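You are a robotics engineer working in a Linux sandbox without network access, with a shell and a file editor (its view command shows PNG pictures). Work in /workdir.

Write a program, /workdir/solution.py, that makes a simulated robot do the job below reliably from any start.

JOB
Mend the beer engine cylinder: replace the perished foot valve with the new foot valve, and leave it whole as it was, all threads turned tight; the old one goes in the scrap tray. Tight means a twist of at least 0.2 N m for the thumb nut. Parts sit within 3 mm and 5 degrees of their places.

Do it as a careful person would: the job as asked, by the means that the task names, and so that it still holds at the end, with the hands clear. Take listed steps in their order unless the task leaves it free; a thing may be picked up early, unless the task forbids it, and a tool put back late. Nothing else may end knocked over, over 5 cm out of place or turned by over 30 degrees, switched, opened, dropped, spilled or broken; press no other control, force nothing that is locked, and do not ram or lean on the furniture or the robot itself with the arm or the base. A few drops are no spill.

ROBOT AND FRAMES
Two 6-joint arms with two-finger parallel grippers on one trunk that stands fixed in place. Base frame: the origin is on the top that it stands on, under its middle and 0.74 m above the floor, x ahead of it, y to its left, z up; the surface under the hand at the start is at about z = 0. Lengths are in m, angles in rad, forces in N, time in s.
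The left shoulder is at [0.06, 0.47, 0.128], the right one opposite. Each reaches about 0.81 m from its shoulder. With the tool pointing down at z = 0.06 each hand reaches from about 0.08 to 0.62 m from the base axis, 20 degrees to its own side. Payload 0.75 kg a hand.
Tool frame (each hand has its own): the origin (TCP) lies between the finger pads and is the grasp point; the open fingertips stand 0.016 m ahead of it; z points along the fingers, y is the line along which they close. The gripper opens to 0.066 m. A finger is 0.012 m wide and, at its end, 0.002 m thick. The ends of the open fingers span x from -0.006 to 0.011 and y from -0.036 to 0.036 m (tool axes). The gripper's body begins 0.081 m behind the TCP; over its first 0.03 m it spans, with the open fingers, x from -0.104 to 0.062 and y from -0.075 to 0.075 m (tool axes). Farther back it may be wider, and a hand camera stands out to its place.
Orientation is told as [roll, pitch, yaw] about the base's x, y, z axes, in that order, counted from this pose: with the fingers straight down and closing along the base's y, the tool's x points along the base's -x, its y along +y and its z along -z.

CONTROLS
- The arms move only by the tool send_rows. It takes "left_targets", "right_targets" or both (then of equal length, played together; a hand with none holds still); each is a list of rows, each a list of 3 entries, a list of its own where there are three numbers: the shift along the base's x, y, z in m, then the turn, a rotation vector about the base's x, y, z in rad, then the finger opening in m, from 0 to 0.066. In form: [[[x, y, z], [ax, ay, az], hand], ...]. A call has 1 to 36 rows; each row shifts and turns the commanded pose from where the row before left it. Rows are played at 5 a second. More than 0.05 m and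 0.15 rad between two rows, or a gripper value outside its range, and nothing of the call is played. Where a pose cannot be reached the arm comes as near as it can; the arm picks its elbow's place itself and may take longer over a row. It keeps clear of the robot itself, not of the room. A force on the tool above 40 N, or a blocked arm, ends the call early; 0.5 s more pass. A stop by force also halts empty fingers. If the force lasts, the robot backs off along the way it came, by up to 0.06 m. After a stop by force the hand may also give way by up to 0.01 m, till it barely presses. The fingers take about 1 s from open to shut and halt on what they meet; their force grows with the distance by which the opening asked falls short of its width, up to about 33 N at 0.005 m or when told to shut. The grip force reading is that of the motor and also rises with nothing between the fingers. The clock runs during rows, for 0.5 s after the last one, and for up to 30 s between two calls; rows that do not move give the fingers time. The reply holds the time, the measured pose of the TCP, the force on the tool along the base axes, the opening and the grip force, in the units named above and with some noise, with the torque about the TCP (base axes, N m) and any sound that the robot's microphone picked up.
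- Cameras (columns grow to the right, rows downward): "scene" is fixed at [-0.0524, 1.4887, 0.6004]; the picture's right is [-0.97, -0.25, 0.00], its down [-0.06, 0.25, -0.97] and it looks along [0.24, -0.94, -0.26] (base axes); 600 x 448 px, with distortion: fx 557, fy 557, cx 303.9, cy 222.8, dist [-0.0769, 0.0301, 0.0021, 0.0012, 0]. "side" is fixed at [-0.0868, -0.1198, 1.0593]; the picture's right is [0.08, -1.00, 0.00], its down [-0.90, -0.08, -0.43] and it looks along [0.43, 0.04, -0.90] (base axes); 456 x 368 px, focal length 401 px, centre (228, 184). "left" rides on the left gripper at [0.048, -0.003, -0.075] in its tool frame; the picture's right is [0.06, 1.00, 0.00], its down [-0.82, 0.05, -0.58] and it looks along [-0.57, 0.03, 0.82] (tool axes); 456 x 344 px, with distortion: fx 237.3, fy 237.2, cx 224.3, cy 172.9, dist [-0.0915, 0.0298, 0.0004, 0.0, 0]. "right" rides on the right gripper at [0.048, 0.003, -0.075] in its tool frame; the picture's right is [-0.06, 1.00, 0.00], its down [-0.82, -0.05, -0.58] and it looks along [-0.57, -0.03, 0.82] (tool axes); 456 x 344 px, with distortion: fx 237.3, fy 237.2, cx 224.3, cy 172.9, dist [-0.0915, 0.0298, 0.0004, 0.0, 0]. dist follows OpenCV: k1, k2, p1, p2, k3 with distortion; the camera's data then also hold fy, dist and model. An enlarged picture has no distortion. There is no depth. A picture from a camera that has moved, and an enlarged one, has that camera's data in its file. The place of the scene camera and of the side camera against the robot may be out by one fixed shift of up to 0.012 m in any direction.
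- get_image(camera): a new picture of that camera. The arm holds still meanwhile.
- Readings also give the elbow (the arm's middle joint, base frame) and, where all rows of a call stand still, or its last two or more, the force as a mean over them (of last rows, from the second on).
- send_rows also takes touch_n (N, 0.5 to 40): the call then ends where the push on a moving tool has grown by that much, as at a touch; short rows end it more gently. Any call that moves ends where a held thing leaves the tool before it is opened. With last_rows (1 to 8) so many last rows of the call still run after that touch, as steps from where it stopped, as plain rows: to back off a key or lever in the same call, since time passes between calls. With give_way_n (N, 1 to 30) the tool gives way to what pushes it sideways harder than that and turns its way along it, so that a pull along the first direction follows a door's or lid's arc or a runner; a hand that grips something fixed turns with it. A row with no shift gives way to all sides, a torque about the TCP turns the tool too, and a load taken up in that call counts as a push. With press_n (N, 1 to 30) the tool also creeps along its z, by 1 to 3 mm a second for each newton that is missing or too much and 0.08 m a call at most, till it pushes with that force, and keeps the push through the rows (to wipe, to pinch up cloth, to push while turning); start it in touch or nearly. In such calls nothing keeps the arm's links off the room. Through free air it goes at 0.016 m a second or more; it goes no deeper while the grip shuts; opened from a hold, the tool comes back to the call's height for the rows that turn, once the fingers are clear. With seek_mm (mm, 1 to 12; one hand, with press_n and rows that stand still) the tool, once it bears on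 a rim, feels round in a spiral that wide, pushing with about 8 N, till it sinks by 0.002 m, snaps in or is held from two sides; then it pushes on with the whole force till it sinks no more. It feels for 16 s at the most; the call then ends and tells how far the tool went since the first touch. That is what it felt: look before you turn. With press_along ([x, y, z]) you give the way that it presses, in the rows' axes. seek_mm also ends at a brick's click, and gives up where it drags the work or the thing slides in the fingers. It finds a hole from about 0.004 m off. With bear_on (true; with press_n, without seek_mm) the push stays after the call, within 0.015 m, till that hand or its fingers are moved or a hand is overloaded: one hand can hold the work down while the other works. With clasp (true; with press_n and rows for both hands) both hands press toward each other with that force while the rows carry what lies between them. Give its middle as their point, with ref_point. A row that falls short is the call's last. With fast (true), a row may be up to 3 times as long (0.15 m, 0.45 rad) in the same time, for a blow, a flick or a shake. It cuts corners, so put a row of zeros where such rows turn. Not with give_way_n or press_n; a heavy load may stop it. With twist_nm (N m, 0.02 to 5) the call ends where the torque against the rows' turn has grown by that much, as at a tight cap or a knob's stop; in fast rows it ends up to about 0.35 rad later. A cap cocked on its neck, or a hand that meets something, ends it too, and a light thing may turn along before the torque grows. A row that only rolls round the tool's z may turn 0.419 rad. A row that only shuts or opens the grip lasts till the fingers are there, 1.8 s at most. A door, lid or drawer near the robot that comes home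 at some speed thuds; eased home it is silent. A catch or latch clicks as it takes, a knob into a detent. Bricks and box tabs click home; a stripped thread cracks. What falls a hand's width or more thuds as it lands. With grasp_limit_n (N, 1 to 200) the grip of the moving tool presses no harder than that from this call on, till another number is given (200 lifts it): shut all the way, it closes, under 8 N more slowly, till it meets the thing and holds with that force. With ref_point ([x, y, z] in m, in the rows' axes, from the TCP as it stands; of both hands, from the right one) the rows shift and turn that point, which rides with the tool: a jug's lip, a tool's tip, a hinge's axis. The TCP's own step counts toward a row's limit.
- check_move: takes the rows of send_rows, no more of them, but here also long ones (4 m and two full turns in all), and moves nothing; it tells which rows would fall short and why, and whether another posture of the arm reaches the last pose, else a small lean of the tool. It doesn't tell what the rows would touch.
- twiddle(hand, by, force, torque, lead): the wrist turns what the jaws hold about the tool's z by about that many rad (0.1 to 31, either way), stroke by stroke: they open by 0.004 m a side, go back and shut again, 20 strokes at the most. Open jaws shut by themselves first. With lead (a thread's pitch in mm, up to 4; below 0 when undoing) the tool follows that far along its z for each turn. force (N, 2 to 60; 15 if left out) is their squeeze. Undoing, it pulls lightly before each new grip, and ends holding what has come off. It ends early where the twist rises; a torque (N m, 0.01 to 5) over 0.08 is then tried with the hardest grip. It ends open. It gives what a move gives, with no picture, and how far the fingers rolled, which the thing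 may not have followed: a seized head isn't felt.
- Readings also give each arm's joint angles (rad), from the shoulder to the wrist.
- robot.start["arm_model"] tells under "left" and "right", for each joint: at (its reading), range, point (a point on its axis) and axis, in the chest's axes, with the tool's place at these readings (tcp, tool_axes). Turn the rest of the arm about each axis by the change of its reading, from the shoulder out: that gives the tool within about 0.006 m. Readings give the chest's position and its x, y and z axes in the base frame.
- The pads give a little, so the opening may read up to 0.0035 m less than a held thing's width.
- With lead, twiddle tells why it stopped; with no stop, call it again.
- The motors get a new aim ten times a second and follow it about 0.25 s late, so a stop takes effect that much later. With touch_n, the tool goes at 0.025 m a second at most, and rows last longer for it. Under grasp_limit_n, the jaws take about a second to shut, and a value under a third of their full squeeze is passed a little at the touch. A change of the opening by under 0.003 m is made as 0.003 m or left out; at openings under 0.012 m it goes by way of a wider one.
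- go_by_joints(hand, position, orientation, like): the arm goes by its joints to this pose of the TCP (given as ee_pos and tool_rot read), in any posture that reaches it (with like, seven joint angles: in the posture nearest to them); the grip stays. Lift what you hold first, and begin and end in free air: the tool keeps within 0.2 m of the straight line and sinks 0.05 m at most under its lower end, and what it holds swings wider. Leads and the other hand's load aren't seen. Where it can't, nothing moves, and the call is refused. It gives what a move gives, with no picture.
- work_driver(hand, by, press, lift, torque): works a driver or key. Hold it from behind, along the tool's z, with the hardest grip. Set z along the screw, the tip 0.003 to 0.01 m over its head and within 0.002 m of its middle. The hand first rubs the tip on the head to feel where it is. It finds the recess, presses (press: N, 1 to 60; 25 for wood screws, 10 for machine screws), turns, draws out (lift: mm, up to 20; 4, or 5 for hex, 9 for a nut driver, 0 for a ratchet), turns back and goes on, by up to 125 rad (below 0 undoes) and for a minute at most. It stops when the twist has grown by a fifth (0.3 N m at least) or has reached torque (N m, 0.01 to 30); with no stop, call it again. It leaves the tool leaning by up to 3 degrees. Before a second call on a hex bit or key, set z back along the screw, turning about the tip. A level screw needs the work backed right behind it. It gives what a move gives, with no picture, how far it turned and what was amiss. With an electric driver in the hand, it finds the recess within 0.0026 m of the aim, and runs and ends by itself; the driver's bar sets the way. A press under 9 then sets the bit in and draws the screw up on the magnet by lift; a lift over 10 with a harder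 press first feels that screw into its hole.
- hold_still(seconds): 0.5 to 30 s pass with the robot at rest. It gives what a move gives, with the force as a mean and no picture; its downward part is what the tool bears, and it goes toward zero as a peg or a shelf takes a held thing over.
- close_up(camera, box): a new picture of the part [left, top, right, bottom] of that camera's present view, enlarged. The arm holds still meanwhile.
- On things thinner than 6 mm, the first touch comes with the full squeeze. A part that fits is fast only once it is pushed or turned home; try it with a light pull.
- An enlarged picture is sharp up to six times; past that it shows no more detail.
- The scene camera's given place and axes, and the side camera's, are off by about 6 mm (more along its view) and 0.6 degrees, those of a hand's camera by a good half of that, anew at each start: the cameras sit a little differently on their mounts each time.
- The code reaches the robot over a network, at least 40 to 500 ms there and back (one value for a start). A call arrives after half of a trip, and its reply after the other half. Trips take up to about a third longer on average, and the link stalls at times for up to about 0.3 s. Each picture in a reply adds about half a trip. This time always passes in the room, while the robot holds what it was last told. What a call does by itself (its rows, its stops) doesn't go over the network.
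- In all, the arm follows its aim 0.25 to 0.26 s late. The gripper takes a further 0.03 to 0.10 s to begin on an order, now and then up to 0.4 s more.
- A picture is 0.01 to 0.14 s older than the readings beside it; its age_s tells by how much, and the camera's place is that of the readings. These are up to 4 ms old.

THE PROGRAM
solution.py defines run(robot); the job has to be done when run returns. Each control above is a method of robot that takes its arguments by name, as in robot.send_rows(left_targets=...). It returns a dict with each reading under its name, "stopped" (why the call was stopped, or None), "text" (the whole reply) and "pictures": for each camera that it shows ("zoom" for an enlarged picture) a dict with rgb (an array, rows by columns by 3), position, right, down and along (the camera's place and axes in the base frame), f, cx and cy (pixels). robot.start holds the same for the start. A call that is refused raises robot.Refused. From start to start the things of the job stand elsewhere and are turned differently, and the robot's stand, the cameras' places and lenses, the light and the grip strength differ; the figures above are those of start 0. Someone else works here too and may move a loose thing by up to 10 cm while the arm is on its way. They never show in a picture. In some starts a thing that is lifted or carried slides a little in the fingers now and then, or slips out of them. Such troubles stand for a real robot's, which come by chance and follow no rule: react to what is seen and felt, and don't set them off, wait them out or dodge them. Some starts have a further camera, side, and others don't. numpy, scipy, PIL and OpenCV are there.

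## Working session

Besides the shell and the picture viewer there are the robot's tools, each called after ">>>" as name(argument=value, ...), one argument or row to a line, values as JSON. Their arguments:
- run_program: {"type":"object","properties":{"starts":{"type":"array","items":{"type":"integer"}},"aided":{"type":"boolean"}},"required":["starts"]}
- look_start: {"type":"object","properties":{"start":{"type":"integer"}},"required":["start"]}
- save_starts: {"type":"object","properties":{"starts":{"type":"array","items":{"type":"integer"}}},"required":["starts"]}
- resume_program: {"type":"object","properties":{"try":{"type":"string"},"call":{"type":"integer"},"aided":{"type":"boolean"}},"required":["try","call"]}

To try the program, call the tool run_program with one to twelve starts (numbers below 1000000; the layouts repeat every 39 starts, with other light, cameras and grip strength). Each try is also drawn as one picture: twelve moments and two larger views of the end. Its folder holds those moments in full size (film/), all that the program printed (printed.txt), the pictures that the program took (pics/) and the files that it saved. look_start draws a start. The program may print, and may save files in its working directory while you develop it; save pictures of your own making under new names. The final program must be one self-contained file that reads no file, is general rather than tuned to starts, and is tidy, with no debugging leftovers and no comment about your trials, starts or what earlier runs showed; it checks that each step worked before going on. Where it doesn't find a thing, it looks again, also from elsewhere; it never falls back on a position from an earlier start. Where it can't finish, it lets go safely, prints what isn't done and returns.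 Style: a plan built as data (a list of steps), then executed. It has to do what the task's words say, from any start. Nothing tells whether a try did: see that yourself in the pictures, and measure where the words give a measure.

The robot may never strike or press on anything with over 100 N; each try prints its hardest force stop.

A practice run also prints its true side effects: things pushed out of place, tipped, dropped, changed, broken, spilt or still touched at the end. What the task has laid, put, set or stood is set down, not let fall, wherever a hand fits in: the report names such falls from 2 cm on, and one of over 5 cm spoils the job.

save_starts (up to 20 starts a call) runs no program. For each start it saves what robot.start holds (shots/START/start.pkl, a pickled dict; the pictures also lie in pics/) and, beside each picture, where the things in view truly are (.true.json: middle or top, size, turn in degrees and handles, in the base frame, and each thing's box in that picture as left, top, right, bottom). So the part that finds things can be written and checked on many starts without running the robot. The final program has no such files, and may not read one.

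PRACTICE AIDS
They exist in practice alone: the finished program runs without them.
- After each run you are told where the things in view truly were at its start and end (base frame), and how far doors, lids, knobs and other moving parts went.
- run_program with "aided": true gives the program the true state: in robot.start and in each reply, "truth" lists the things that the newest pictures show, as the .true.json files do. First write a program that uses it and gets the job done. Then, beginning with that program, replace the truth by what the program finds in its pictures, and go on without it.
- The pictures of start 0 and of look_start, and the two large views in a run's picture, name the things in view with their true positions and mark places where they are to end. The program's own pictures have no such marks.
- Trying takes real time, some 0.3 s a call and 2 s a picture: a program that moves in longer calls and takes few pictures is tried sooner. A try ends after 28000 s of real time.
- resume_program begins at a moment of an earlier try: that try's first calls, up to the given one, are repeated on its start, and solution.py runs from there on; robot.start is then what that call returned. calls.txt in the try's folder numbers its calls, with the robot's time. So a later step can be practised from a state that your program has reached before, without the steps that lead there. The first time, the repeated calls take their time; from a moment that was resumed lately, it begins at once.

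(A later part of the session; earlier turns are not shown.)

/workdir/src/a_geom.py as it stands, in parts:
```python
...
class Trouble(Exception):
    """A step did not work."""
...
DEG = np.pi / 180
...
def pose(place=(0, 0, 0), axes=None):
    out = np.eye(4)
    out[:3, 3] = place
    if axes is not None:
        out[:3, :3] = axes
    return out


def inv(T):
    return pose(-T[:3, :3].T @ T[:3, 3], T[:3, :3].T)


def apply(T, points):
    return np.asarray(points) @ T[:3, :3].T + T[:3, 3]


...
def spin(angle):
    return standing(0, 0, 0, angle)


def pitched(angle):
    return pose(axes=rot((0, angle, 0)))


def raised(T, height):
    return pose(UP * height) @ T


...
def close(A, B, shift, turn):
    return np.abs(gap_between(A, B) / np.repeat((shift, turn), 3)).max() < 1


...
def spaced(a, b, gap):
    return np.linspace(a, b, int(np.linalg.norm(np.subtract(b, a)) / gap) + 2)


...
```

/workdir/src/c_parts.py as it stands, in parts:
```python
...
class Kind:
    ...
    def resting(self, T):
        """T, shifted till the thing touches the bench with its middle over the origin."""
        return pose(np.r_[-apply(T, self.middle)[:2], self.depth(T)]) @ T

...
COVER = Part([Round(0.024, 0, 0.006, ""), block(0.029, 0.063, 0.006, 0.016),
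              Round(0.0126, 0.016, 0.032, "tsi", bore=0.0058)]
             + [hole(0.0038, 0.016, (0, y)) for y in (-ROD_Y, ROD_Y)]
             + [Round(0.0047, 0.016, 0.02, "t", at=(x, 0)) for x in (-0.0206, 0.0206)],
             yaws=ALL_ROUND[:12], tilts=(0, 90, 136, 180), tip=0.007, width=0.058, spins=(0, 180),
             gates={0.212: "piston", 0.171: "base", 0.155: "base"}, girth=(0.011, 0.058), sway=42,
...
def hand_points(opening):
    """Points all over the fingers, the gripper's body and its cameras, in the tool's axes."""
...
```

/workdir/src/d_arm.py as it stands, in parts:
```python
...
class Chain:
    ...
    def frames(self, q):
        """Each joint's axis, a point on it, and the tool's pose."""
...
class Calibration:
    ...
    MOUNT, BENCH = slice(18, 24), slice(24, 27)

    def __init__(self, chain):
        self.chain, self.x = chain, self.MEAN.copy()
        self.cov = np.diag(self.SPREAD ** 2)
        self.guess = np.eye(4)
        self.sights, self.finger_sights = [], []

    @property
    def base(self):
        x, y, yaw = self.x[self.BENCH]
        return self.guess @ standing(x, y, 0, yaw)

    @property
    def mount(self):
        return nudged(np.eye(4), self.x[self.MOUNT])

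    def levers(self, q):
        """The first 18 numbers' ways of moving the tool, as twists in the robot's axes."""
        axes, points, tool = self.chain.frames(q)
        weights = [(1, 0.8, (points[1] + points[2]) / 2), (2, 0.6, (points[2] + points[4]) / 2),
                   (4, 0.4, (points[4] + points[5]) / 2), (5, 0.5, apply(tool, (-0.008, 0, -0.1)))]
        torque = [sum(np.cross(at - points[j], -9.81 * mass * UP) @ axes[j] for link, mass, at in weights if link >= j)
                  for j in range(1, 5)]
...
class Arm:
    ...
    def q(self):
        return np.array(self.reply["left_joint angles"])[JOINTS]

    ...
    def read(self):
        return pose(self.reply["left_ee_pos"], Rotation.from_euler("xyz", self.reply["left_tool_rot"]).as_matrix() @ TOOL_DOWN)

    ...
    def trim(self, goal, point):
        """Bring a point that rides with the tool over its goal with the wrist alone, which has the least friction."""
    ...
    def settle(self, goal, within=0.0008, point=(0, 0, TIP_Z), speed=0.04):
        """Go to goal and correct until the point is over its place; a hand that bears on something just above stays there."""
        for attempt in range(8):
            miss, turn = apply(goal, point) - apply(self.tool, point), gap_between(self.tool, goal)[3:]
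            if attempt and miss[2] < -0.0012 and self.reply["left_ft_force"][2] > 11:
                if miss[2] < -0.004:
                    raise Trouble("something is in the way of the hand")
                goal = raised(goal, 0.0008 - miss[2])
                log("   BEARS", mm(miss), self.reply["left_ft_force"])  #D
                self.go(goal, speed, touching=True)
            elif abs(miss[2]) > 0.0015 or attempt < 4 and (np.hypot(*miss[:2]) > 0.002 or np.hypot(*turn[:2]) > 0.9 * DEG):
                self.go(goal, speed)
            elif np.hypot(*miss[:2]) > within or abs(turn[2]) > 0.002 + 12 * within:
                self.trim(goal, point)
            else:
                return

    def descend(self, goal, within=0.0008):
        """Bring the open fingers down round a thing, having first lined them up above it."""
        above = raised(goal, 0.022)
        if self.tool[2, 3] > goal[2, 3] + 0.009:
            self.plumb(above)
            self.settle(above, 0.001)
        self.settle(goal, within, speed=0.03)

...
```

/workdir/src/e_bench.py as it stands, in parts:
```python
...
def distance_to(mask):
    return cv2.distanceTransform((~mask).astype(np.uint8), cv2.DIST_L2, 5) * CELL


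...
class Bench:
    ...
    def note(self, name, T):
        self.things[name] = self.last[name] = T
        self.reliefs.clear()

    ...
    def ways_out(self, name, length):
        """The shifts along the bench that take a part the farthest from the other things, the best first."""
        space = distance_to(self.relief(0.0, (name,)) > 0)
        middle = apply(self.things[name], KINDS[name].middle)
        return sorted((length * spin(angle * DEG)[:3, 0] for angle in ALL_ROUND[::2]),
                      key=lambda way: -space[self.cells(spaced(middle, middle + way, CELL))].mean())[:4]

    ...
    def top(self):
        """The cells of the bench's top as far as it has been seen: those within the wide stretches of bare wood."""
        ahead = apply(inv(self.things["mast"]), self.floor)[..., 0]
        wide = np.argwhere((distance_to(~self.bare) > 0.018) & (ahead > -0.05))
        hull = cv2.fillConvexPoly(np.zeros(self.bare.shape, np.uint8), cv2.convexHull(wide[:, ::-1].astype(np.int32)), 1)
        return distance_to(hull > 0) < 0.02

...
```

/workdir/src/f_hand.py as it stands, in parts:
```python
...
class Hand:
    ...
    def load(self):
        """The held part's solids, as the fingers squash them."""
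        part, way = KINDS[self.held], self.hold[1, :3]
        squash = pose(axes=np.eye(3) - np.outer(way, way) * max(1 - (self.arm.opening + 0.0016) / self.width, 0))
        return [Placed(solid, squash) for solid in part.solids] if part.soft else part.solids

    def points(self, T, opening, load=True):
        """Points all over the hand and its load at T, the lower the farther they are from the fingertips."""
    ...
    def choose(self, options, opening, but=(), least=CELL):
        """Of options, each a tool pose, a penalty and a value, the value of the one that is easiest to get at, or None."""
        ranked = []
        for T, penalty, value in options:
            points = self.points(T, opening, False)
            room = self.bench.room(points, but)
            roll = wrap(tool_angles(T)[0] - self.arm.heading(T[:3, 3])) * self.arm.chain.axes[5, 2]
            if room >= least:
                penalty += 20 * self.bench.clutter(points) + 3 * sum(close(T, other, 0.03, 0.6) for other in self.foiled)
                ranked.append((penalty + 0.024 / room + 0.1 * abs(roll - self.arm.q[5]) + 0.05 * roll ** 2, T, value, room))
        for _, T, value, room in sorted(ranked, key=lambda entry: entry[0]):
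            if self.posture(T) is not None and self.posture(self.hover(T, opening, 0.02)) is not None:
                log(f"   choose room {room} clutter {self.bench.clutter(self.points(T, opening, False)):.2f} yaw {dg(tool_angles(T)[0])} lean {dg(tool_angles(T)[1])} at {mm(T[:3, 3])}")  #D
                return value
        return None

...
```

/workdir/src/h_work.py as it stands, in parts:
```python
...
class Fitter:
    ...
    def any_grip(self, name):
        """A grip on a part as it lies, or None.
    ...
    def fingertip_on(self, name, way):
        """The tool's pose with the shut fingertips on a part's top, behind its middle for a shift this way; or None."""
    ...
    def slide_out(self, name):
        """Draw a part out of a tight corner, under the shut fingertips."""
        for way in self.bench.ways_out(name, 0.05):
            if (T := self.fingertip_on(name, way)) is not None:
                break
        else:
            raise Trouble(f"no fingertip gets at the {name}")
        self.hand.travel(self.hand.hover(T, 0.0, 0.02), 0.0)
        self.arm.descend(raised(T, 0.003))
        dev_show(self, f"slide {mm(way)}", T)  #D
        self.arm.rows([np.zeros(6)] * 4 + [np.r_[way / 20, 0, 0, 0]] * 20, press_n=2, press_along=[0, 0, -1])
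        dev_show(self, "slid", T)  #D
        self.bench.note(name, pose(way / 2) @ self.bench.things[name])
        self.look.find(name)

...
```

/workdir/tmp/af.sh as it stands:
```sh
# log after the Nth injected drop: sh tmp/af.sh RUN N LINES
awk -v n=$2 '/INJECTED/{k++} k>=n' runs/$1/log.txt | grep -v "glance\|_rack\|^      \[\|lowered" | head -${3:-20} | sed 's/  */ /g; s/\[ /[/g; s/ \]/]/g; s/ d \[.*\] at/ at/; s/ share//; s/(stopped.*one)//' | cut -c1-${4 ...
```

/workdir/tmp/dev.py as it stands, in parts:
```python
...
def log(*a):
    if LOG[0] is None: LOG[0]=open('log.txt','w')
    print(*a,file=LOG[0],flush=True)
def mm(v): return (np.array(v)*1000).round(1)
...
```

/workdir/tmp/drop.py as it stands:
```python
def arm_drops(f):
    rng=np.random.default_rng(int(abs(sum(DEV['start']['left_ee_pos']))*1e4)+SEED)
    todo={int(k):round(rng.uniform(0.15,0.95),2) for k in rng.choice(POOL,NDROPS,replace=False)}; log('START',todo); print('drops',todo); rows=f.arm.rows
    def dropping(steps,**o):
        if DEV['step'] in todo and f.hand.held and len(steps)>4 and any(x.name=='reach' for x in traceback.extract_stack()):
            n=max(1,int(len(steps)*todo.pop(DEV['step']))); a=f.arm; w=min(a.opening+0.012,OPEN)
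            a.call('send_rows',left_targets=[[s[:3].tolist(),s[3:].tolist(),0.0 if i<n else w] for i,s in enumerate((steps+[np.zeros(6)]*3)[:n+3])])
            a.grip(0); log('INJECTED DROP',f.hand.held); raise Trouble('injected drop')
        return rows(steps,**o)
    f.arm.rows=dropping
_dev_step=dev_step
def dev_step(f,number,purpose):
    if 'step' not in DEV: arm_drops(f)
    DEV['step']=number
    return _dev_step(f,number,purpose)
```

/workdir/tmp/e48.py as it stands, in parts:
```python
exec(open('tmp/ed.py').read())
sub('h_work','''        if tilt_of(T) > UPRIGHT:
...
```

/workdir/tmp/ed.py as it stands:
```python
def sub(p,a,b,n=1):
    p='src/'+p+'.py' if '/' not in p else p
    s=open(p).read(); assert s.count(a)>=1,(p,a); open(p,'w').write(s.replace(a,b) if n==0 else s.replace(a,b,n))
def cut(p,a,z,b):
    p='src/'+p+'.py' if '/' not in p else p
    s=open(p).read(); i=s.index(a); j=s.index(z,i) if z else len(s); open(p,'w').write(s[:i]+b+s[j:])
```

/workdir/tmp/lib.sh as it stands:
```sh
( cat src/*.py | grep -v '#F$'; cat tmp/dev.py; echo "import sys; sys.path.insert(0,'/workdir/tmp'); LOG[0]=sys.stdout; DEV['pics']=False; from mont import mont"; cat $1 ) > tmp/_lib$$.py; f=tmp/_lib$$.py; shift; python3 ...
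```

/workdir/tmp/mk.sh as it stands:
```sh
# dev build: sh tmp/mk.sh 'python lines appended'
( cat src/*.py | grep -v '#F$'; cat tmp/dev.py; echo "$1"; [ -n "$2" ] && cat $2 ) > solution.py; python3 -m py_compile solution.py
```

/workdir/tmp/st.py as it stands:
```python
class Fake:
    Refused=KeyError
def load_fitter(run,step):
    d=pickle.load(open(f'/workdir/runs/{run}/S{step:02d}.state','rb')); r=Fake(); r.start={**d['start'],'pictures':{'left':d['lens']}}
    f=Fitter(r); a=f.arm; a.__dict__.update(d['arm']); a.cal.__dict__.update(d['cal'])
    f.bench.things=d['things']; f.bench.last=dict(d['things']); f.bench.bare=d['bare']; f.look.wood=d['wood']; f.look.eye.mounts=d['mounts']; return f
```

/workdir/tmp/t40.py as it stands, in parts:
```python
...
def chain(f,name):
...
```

```bash
cd /workdir && cat > tmp/ev.sh <<'E'
# ev.sh RUN FROMPATTERN [N]: events without the weak fits
sed -n "/$2/,\$p" runs/$1/log.txt | grep -v 'glance\|_rack\|lowered\|bears\|^      \[\|via\|STOP' | awk '!/\] share/ || substr($3,6)+0>0.43' | uniq | sed -e 's/ d \[[^]]*\] \[[^]]*\]//' -e 's/ F \[.*//' -e 's/  */ /g' | cut -c1-${4:-130} | head -${3:-40}
E
for s in 0 4 8 22; do echo == $s; sh tmp/ev.sh 061_start$s TOSS 22; done
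```

```text
== 0
TOSS [ 44. 276. 117.6] 103.3
 find cover
 [033_cover] share 0.62/0.56 n 215 at [ 68.1 142.1 8.3] tilt 0.5 yaw 14.0
 [035_cover] share 0.84/0.71 n 397 at [ 71.9 135.7 0.5] tilt 0.6 yaw 13.9
 [036_cover] share 0.86/0.82 n 395 at [ 71.6 136.4 -0.1] tilt 0.4 yaw 14.1
 choose room 0.028 clutter 0.00 yaw -75.9 lean [ 0. -0.] at [ 72.1 134.4 22.9]
STEP 5 take out the piston t=299 call 180 cpu 40
== 4
TOSS [ 44. 276. 134.4] 95.5
 find cover
 [045_cover] share 0.88/0.85 n 230 at [ 60.2 285.6 31.7] tilt 179.5 yaw 177.0
 [046_cover] share 0.87/0.68 n 268 at [ 59.1 285.4 31.3] tilt 177.0 yaw 176.9
 choose room 0.028 clutter 0.00 yaw 88.0 lean [42.3 -4.7] at [ 58.8 280.3 30.5]
 [051_cover] share 0.95/0.95 n 121 at [ 59.9 285.4 31.3] tilt 179.9 yaw 176.9
 grip at t=384 off [-0.2 0.4 -0.7] [-0. -0. -0.3]
 shut on cover: 57.8
 choose room 0.028 clutter 0.00 yaw 0.4 lean [-0.3 48. ] at [ 58.5 276.1 68. ]
 [052_held] share 0.88/0.88 n 161 at [-4. -0. 1.1] tilt 41.8 yaw 89.7
 [053_cover] share 0.77/0.74 n 206 at [ 59.3 276.9 61.9] tilt 90.3 yaw 90.4
 choose room 0.028 clutter 0.00 yaw 0.3 lean [ 0.5 -42.3] at [ 43.1 276.7 72. ]
 [055_cover] share 0.89/0.88 n 225 at [ 58.8 276.9 62.5] tilt 90.2 yaw 90.5
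 grip at t=412 off [-0.6 0.2 -1.1] [-0.1 0.5 0.3]
 shut on cover: 57.8
 choose room 0.028 clutter 0.00 yaw 15.3 lean [-12.3 46.6] at [ 8.3 286.2 17.9]
 [056_held] share 0.80/0.79 n 286 at [-7.5 -0. 17. ] tilt 131.8 yaw 90.3
 [057_cover] share 0.82/0.79 n 315 at [ -0.6 283.1 -0.3] tilt 0.2 yaw 105.3
 choose room 0.028 clutter 0.00 yaw 15.3 lean [ 0. -0.] at [ 1.3 283.7 22.7]
STEP 5 take out the piston t=427 call 270 cpu 42
== 8
TOSS [-260. 4. 184.2] 81.6
 SOUND heard: thud
 find cover
 [032_cover] share 0.63/0.53 n 267 at [-158.2 -48.4 28.7] tilt 87.1 yaw 75.5
 [034_cover] share 0.52/0.47 n 261 at [-159. -47.6 28.2] tilt 87.0 yaw 72.9
 choose room 0.028 clutter 0.00 yaw -97.5 lean [-32.8 3.7] at [-155.2 -17.4 40.4]
 [040_cover] share 0.74/0.70 n 393 at [-158.4 -49.2 28.3] tilt 89.9 yaw 109.3
 grip at t=382 off [-1.7 0.2 -0.1] [-0.2 0. -0.5]
 shut on cover: 24.4
 choose room 0.028 clutter 0.00 yaw 164.8 lean [-12.7 -48.3] at [-272.2 6.2 35.3]
 [041_held] share 0.76/0.76 n 255 at [-22.4 0.2 26.3] tilt 123.9 yaw 0.4
 [042_cover] share 0.77/0.64 n 287 at [-265.4 8. -0.4] tilt 0.8 yaw -14.5
 choose room 0.028 clutter 0.00 yaw -104.5 lean [ 0. -0.] at [-265.9 6.1 22.6]
STEP 5 take out the piston t=398 call 228 cpu 53
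== 22
TOSS [-272. -20. 151.9] 73.8
 SOUND heard: thud
 find cover
 [039_cover] share 0.86/0.83 n 245 at [-171.1 15.2 -2. ] tilt 0.8 yaw 171.7
 [041_cover] share 0.85/0.77 n 383 at [-172.2 16.4 -0.9] tilt 0.6 yaw 171.9
 choose room 0.028 clutter 0.00 yaw -83.1 lean [-0.5 -0.3] at [-172.1 13.7 37.1]
 [047_cover] share 0.80/0.78 n 280 at [-172.5 15.8 0.3] tilt 0.6 yaw 171.7
 grip at t=425 off [ 0.6 0.3 -0.6] [-0.1 -0.2 0.2]
 shut on cover: 24.6
 choose room 0.028 clutter 0.00 yaw -105.3 lean [-0.3 -0. ] at [-272.8 -22.8 37.1]
 [048_held] share 0.82/0.78 n 201 at [ 2.6 -0. 36.9] tilt 179.8 yaw -74.4
 [049_cover] share 0.86/0.82 n 277 at [-273.5 -21.6 1.3] tilt 0.8 yaw 150.1
 choose room 0.028 clutter 0.00 yaw -119.9 lean [ 0. -0.] at [-274.5 -23.3 24.3]
STEP 5 take out the piston t=440 call 216 cpu 78
```

```bash
cd /workdir && for s in 12 16; do echo == $s; sh tmp/ev.sh 061_start$s TOSS 50; done
```

```text
== 12
TOSS [ 24. 212. 126.6] 83.2
 find cover
 [031_cover] share 0.95/0.92 n 97 at [-88.6 196.9 31.8] tilt 179.4 yaw -41.9
 [033_cover] share 0.80/0.76 n 280 at [-89.1 196.2 31.4] tilt 179.5 yaw -41.6
 choose room 0.028 clutter 0.00 yaw -30.0 lean [0. 5.] at [-104.2 205.4 47.7]
 slide [ 43.3 -25. 0. ] t=350 off [-9.8 -7. 55.7] [ 1.2 -2. 8.3]
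 slid t=351 off [-9.8 -7. 55.7] [ 1.2 -2. 8.3]
 find cover
 [040_cover] share 0.80/0.65 n 237 at [-87.2 198. 30.7] tilt 178.7 yaw -41.8
 [041_cover] share 0.82/0.80 n 261 at [-88.6 196.6 30.6] tilt 179.0 yaw -41.9
 choose room 0.028 clutter 0.00 yaw -60.0 lean [4.3 2.5] at [-103.8 204.4 47.4]
 slide [ 43.3 -25. 0. ] t=395 off [ 3.3 4.7 41.6] [-0.8 -0.1 -3.1]
 slid t=396 off [ 3.5 4.6 41.5] [-0.8 -0.1 -3.1]
 find cover
 [042_cover] share 0.79/0.64 n 243 at [-87. 197.9 31. ] tilt 178.5 yaw -41.8
 [043_cover] share 0.82/0.80 n 261 at [-88.8 196.6 30.9] tilt 178.9 yaw -41.8
 choose room 0.028 clutter 0.00 yaw -60.0 lean [4.3 2.5] at [-104. 204.3 47.6]
 slide [ 43.3 -25. 0. ] t=441 off [ 3.5 3. 40.9] [-0.3 0.1 -2.8]
 slid t=442 off [ 3.5 3. 40.9] [-0.3 0.1 -2.8]
 find cover
 [044_cover] share 0.78/0.66 n 243 at [-87.3 197.9 30.8] tilt 178.5 yaw -41.8
 [045_cover] share 0.85/0.83 n 253 at [-88.7 196.6 30.4] tilt 178.9 yaw -41.8
TROUBLE the hand has no room at the cover t 462.1 call 283 at [-66. 273.6 220.9] ['park:1859', 'stand_up:1848', 'take_anyhow:1840'
 choose room 0.028 clutter 0.00 yaw -30.0 lean [2.5 4.3] at [-103.4 206.4 47.5]
 slide [ 43.3 -25. 0. ] t=502 off [ 0.8 -1.5 28.9] [-0.6 -0.7 -0. ]
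 slid t=503 off [ 0.8 -1.5 28.9] [-0.6 -0.7 -0. ]
 find cover
 [048_cover] share 0.79/0.65 n 237 at [-87.5 197.9 30.9] tilt 178.5 yaw -41.8
 [049_cover] share 0.83/0.81 n 261 at [-88.6 196.5 30.5] tilt 179.0 yaw -41.8
 choose room 0.028 clutter 0.00 yaw -60.0 lean [4.3 2.5] at [-103.8 204.4 47.4]
 slide [ 43.3 -25. 0. ] t=546 off [ 2.1 3.4 42.4] [-0.4 -0. -3.1]
 slid t=547 off [ 2.1 3.4 42.4] [-0.4 -0. -3.1]
 find cover
 [050_cover] share 0.79/0.64 n 243 at [-87.4 198. 31. ] tilt 178.4 yaw -41.8
 [051_cover] share 0.83/0.81 n 253 at [-88.8 196.7 30.8] tilt 178.8 yaw -41.8
 choose room 0.028 clutter 0.00 yaw -60.0 lean [4.3 2.5] at [-104. 204.4 47.6]
 slide [ 43.3 -25. 0. ] t=592 off [ 2.9 4.7 44.2] [-0.4 0.1 -3.1]
 slid t=593 off [ 2.5 4.5 42.9] [-0.4 0.1 -3.1]
 find cover
 [052_cover] share 0.80/0.66 n 237 at [-87.3 198. 30.7] tilt 178.6 yaw -41.8
 [053_cover] share 0.83/0.82 n 253 at [-88.9 196.6 30.7] tilt 178.9 yaw -41.8
TROUBLE the hand has no room at the cover t 613.3 call 362 at [-69.4 273.2 221.8] ['park:1859', 'stand_up:1848', 'take_anyhow:1840
 choose room 0.028 clutter 0.00 yaw -30.0 lean [2.5 4.3] at [-103.6 206.3 47.5]
TROUBLE the arm was stopped (stopped in row 7 (left hand): the arm was blocked (arm near the robot's body); the commanded pose is 
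 choose room 0.028 clutter 0.00 yaw -30.0 lean [2.5 4.3] at [-103.6 206.3 47.5]
 slide [ 43.3 -25. 0. ] t=660 off [ 0.5 -1.1 26.3] [-0.6 -0.3 -0.3]
 slid t=661 off [ 0.5 -1.1 26.3] [-0.6 -0.3 -0.3]
 find cover
 [057_cover] share 0.79/0.64 n 237 at [-87.3 198.1 31. ] tilt 178.3 yaw -41.8
 [058_cover] share 0.84/0.83 n 261 at [-88.8 196.8 30.6] tilt 178.9 yaw -41.8
== 16
TOSS [ 32. 208. 122.6] 86.3
 find cover
 [048_cover] share 0.52/0.47 n 127 at [12. 66.7 23.2] tilt 1.5 yaw 90.0
 [066_cover] share 0.50/0.47 n 179 at [-25.3 238.7 34.1] tilt 131.6 yaw 97.6
 [084_cover] share 0.58/0.55 n 93 at [23.6 78.4 60.4] tilt 133.5 yaw 93.0
 [091_cover] share 0.54/0.46 n 126 at [404.4 221.3 36.7] tilt 91.2 yaw -177.6
 [094_cover] share 0.51/0.46 n 150 at [ 9.4 364.6 30. ] tilt 88.8 yaw 53.5
 [099_cover] share 0.63/0.51 n 249 at [ 9.9 364.6 25.5] tilt 83.4 yaw 81.5
 choose room 0.028 clutter 0.18 yaw 90.0 lean [ 0.6 -1. ] at [ 10.2 394.1 41.8]
 grip at t=820 off [ 0.4 0.1 -0.1] [ 0.2 -0.2 0.1]
 shut on cover: 0.0
TROUBLE the fingers did not get the cover t 822.0 call 286 at [ 6.3 391.2 41.6] ['park:1859', 'stand_up:1848', 'take_anyhow:1840',
 choose room 0.028 clutter 0.16 yaw -90.2 lean [-1.7 -0.5] at [ 6.9 386.4 42.4]
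 find cover
 [117_cover] share 0.97/0.96 n 176 at [-45.8 283.4 31.9] tilt 135.5 yaw 165.3
 [119_cover] share 0.79/0.76 n 227 at [-44. 284.7 29.8] tilt 137.2 yaw 165.1
 choose room 0.028 clutter 0.05 yaw 76.2 lean [12.1 45.7] at [-19.4 253. 44.8]
 [120_cover] share 0.75/0.72 n 141 at [-42.2 283.5 31.2] tilt 138.9 yaw 165.6
 grip at t=914 off [-0.7 0.2 -1.4] [ 0.5 -0.2 -0.2]
 shut on cover: 0.0
TROUBLE the fingers did not get the cover t 916.1 call 318 at [-16.9 252.2 42.7] ['park:1859', 'stand_up:1848', 'take_anyhow:1840'
 choose room 0.028 clutter 0.01 yaw -107.1 lean [18.7 45.5] at [-19.1 245.5 44.3]
 find cover
 [130_cover] share 0.84/0.79 n 231 at [-41.2 297.1 30.1] tilt 178.9 yaw -21.0
 [131_cover] share 0.90/0.89 n 179 at [-41.2 298.4 30.7] tilt 179.6 yaw -20.9
 choose room 0.001 clutter 0.02 yaw -111.0 lean [-22.1 8.4] at [-40.6 300. 31. ]
 [132_cover] share 0.91/0.88 n 197 at [-40.3 297.8 31.1] tilt 179.6 yaw 159.0
 grip at t=1044 off [-2.2 -3.2 44.4] [3.1 2.2 6. ]
 shut on cover: 0.0
TROUBLE the fingers did not get the cover t 1045.9 call 358 at [-43.4 297.6 74.7] ['park:1859', 'stand_up:1848', 'take_anyhow:1840
 choose room 0.001 clutter 0.01 yaw 69.1 lean [-22.6 8.9] at [-37.7 304.5 33.9]
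 [135_cover] share 0.86/0.85 n 208 at [-41. 297.6 31.8] tilt 179.4 yaw 159.1
 grip at t=1080 off [ 1.5 0.1 25.2] [0.3 0. 0.7]
 shut on cover: 0.0
TROUBLE the fingers did not get the cover t 1082.4 call 383 at [-37.8 304.6 59. ] ['park:1859', 'stand_up:1848', 'take_anyhow:1840
 choose room 0.001 clutter 0.02 yaw -110.8 lean [-21.9 8.8] at [-40.4 299.3 37.1]
 [137_cover] share 0.91/0.88 n 196 at [-40.5 297.9 31. ] tilt 179.6 yaw 159.0
 grip at t=1116 off [ 1.3 0.4 29.6] [-0. -0. -0.2]
 shut on cover: 0.0
TROUBLE the fingers did not get the cover t 1117.7 call 406 at [-39. 300.3 65.3] ['park:1859', 'stand_up:1848', 'take_anyhow:1840'
 choose room 0.001 clutter 0.25 yaw -110.9 lean [-39.4 15.3] at [-38.6 302.7 30.1]
 [139_cover] share 0.95/0.92 n 99 at [-40.6 296.9 30.4] tilt 179.6 yaw 159.1
 grip at t=1138 off [ 0. -0.6 -1. ] [-0.4 -0.3 -0.1]
 shut on cover: 57.8
 choose room 0.028 clutter 0.00 yaw -0.5 lean [-0. 47.7] at [ -86. -224. 67.3]
 [140_held] share 0.70/0.47 n 139 at [-6.3 -0.4 2.2] tilt 49.4 yaw -90.2
 [141_cover] share 0.76/0.74 n 224 at [ -84.7 -224.4 61.6] tilt 90.4 yaw -89.7
 choose room 0.028 clutter 0.00 yaw 0.2 lean [ 0.4 -18.4] at [ -96.3 -224.5 73.1]
 [145_cover] share 0.75/0.72 n 393 at [ -85.7 -225.4 62.8] tilt 89.8 yaw -89.4
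 grip at t=1180 off [ 0.2 0.2 -0.6] [ 0. -0. 0.2]
```

```bash
cd /workdir && cat > tmp/t55.py <<'E'
exec(open('/workdir/tmp/st.py').read())
def trace(run):
    h=open(f'/workdir/runs/{run}/trace.pkl','rb'); out=[]
    try:
        while 1: out.append(pickle.load(h))
    except EOFError: return out
for run,times in (('061_start12',(350,395,441,502,546,660)),('061_start16',(1044,1080,1116,1138,914))):
    f=load_fitter(run,4); a=f.arm; tr=trace(run)
    for t in times:
        r=min(tr,key=lambda x:abs(x[3]['time']-t)); a.reply=r[3]; ax,P,T=a.chain.frames(a.q); H=apply(T,hand_points(round(a.opening,2))); w=P[0]*(1,1,0)
        d=np.hypot(*(H-w)[:,:2].T); k=d.argmin(); up=spaced(P[1],P[2],0.005); du=np.linalg.norm(H[:,None]-up,axis=-1)
        print(run,t,'q',a.q.round(2),'tcp r,z',mm(np.hypot(*(T[:3,3]-w)[:2])),mm(T[2,3]),'wrist',mm(np.hypot(*(P[4]-w)[:2])),mm(P[4][2]),'hand',mm(d[k]),mm(H[k,2]),'upper',mm(du.min()))
print(a.chain.limits)
E
sh tmp/lib.sh tmp/t55.py
```

```text
061_start12 350 q [ 0.69 -0.71  2.6  -0.    1.29  0.37] tcp r,z 125.9 100.0 wrist 134.8 299.6 hand 63.7 162.9 upper 72.6
061_start12 395 q [ 0.64 -0.65  2.62 -0.06  1.24 -0.39] tcp r,z 129.1 86.3 wrist 142.2 285.2 hand 70.3 151.1 upper 74.0
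061_start12 441 q [ 0.65 -0.63  2.62 -0.06  1.24 -0.37] tcp r,z 130.0 85.5 wrist 145.3 284.3 hand 71.4 150.9 upper 75.0
061_start12 502 q [ 0.62 -0.62  2.66 -0.02  1.18  0.15] tcp r,z 128.6 73.1 wrist 142.6 272.3 hand 68.0 137.6 upper 68.6
061_start12 546 q [ 0.66 -0.64  2.62 -0.06  1.24 -0.37] tcp r,z 129.7 87.3 wrist 144.1 286.2 hand 70.8 152.5 upper 75.0
061_start12 660 q [ 0.61 -0.61  2.66 -0.01  1.17  0.14] tcp r,z 128.8 71.3 wrist 143.2 270.5 hand 68.3 136.0 upper 68.8
061_start16 1044 q [-0.51 -0.36  2.52  0.32  1.27 -2.44] tcp r,z 157.6 78.5 wrist 199.1 261.1 hand 96.1 162.2 upper 96.3
061_start16 1080 q [-0.55 -0.27  2.53  0.33  1.21  0.54] tcp r,z 163.6 62.2 wrist 209.2 243.4 hand 106.6 113.5 upper 107.6
061_start16 1116 q [-0.55 -0.29  2.52  0.34  1.24 -2.62] tcp r,z 162.0 68.3 wrist 208.0 248.4 hand 103.9 119.8 upper 104.2
061_start16 1138 q [-0.69  0.06  2.47  0.44  1.27 -2.85] tcp r,z 163.2 30.1 wrist 249.6 177.4 hand 116.7 80.1 upper 117.5
061_start16 914 q [0.16 0.24 2.2  0.01 1.54 1.5 ] tcp r,z 173.0 43.1 wrist 321.7 176.4 hand 145.9 48.9 upper 154.6
[[-3.0543  3.0543]
 [-1.8151  1.2217]
 [ 0.0349  3.1067]
 [-3.0543  3.0543]
 [-1.8326  2.1991]
 [-3.0543  3.0543]]
```

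```bash
cd /workdir && cat > tmp/t56.py <<'E'
exec(open('/workdir/tmp/st.py').read())
import glob
def trace(run):
    h=open(f'{run}/trace.pkl','rb'); out=[]
    try:
        while 1: out.append(pickle.load(h))
    except EOFError: return out
out=[]
for run in sorted(glob.glob('runs/051*')+glob.glob('runs/04[0-3]*')+glob.glob('runs/053*')):
    try: f=load_fitter(run[5:],2)
    except Exception: continue
    a=f.arm; best=(9,)
    for r in trace(run):
        a.reply=r[3]; ax,P,T=a.chain.frames(a.q); H=apply(T,hand_points(round(a.opening,2))); d=np.linalg.norm(H-P[1],axis=1).min()
        best=min(best,(d,r[4][1],r[4][2]))
    out.append((round(best[0]*1e3),run[5:],*best[1:]))
for o in sorted(out)[:14]: print(o)
E
sh tmp/lib.sh tmp/t56.py
```

```text
(91, '040_start68', 'descend', 'settle')
(107, '053_start12', 'let_go', 'grip')
(109, '053_start25', 'settle', 'trim')
(113, '053_start9', 'let_go', 'grip')
(119, '041_start396', 'descend', 'settle')
(128, '051_start408', 'descend', 'settle')
(128, '053_start35', 'shut', 'grip')
(130, '040_start57', 'descend', 'settle')
(132, '053_start26', 'settle', 'trim')
(134, '041_start392', 'take', 'shut')
(136, '053_start2', 'reach', 'go')
(145, '053_start20', 'reach', 'go')
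(145, '053_start3', 'take', 'go')
(148, '041_start395', 'take', 'shut')
```

```bash
cd /workdir && cat > tmp/e49.py <<'E'
exec(open('tmp/ed.py').read())
sub('e_bench','return distance_to(hull > 0) < 0.02','return distance_to(hull > 0) < 0.008')
sub('f_hand','''                ranked.append((penalty + 0.024 / room''','''                penalty += 300 * max(0.115 - np.linalg.norm(points - self.arm.shoulder, axis=1).min(), 0)
                ranked.append((penalty + 0.024 / room''')
sub('d_arm','''    @property
    def waist(self):
        return apply(inv(self.cal.base), self.chain.points[0]) * (1, 1, 0)
''','''    @property
    def shoulder(self):
        return apply(inv(self.cal.base), self.chain.points[1])

    @property
    def waist(self):
        return self.shoulder * (1, 1, 0)
''')
sub('d_arm','''                self.trim(goal, point)
            else:
                return
''','''                self.trim(goal, point)
            else:
                return
        if not close(self.tool, goal, 0.008, 0.1):
            raise Trouble("the hand does not get to its place")
''')
sub('h_work','''        self.arm.descend(raised(T, 0.003))
''','''        self.hand.foiled.append(T)
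        self.arm.descend(raised(T, 0.003))
''')
E
python3 tmp/e49.py; cat > tmp/t57.py <<'E'
exec(open('/workdir/tmp/st.py').read())
f=load_fitter('061_start12',4); print(f.arm.chain.points[:2])
f.bench.note('cover',pose((-.0886,.1966,0))@COVER.resting(spin(-41.8*DEG)@pitched(np.pi))); print(f.any_grip('cover') is not None); print([f.fingertip_on('cover',w) is not None for w in f.bench.ways_out('cover',0.05)[:1]])
E
sh tmp/lib.sh tmp/t57.py
```

```text
[[0.0601 0.4698 0.08  ]
 [0.0601 0.4698 0.128 ]]
False
   choose room 0.028 clutter 0.00 yaw -0.0 lean [15. 26.] at [-98.3 204.2  46. ]
[True]
```

```bash
cd /workdir && rm -rf runs/04[0-6]* && cp -r src old/src_061 && sh tmp/mk.sh 'LAST=99; SEED=12; POOL=list(range(2,16)); NDROPS=2' tmp/drop.py
```

```text
(no output)
```

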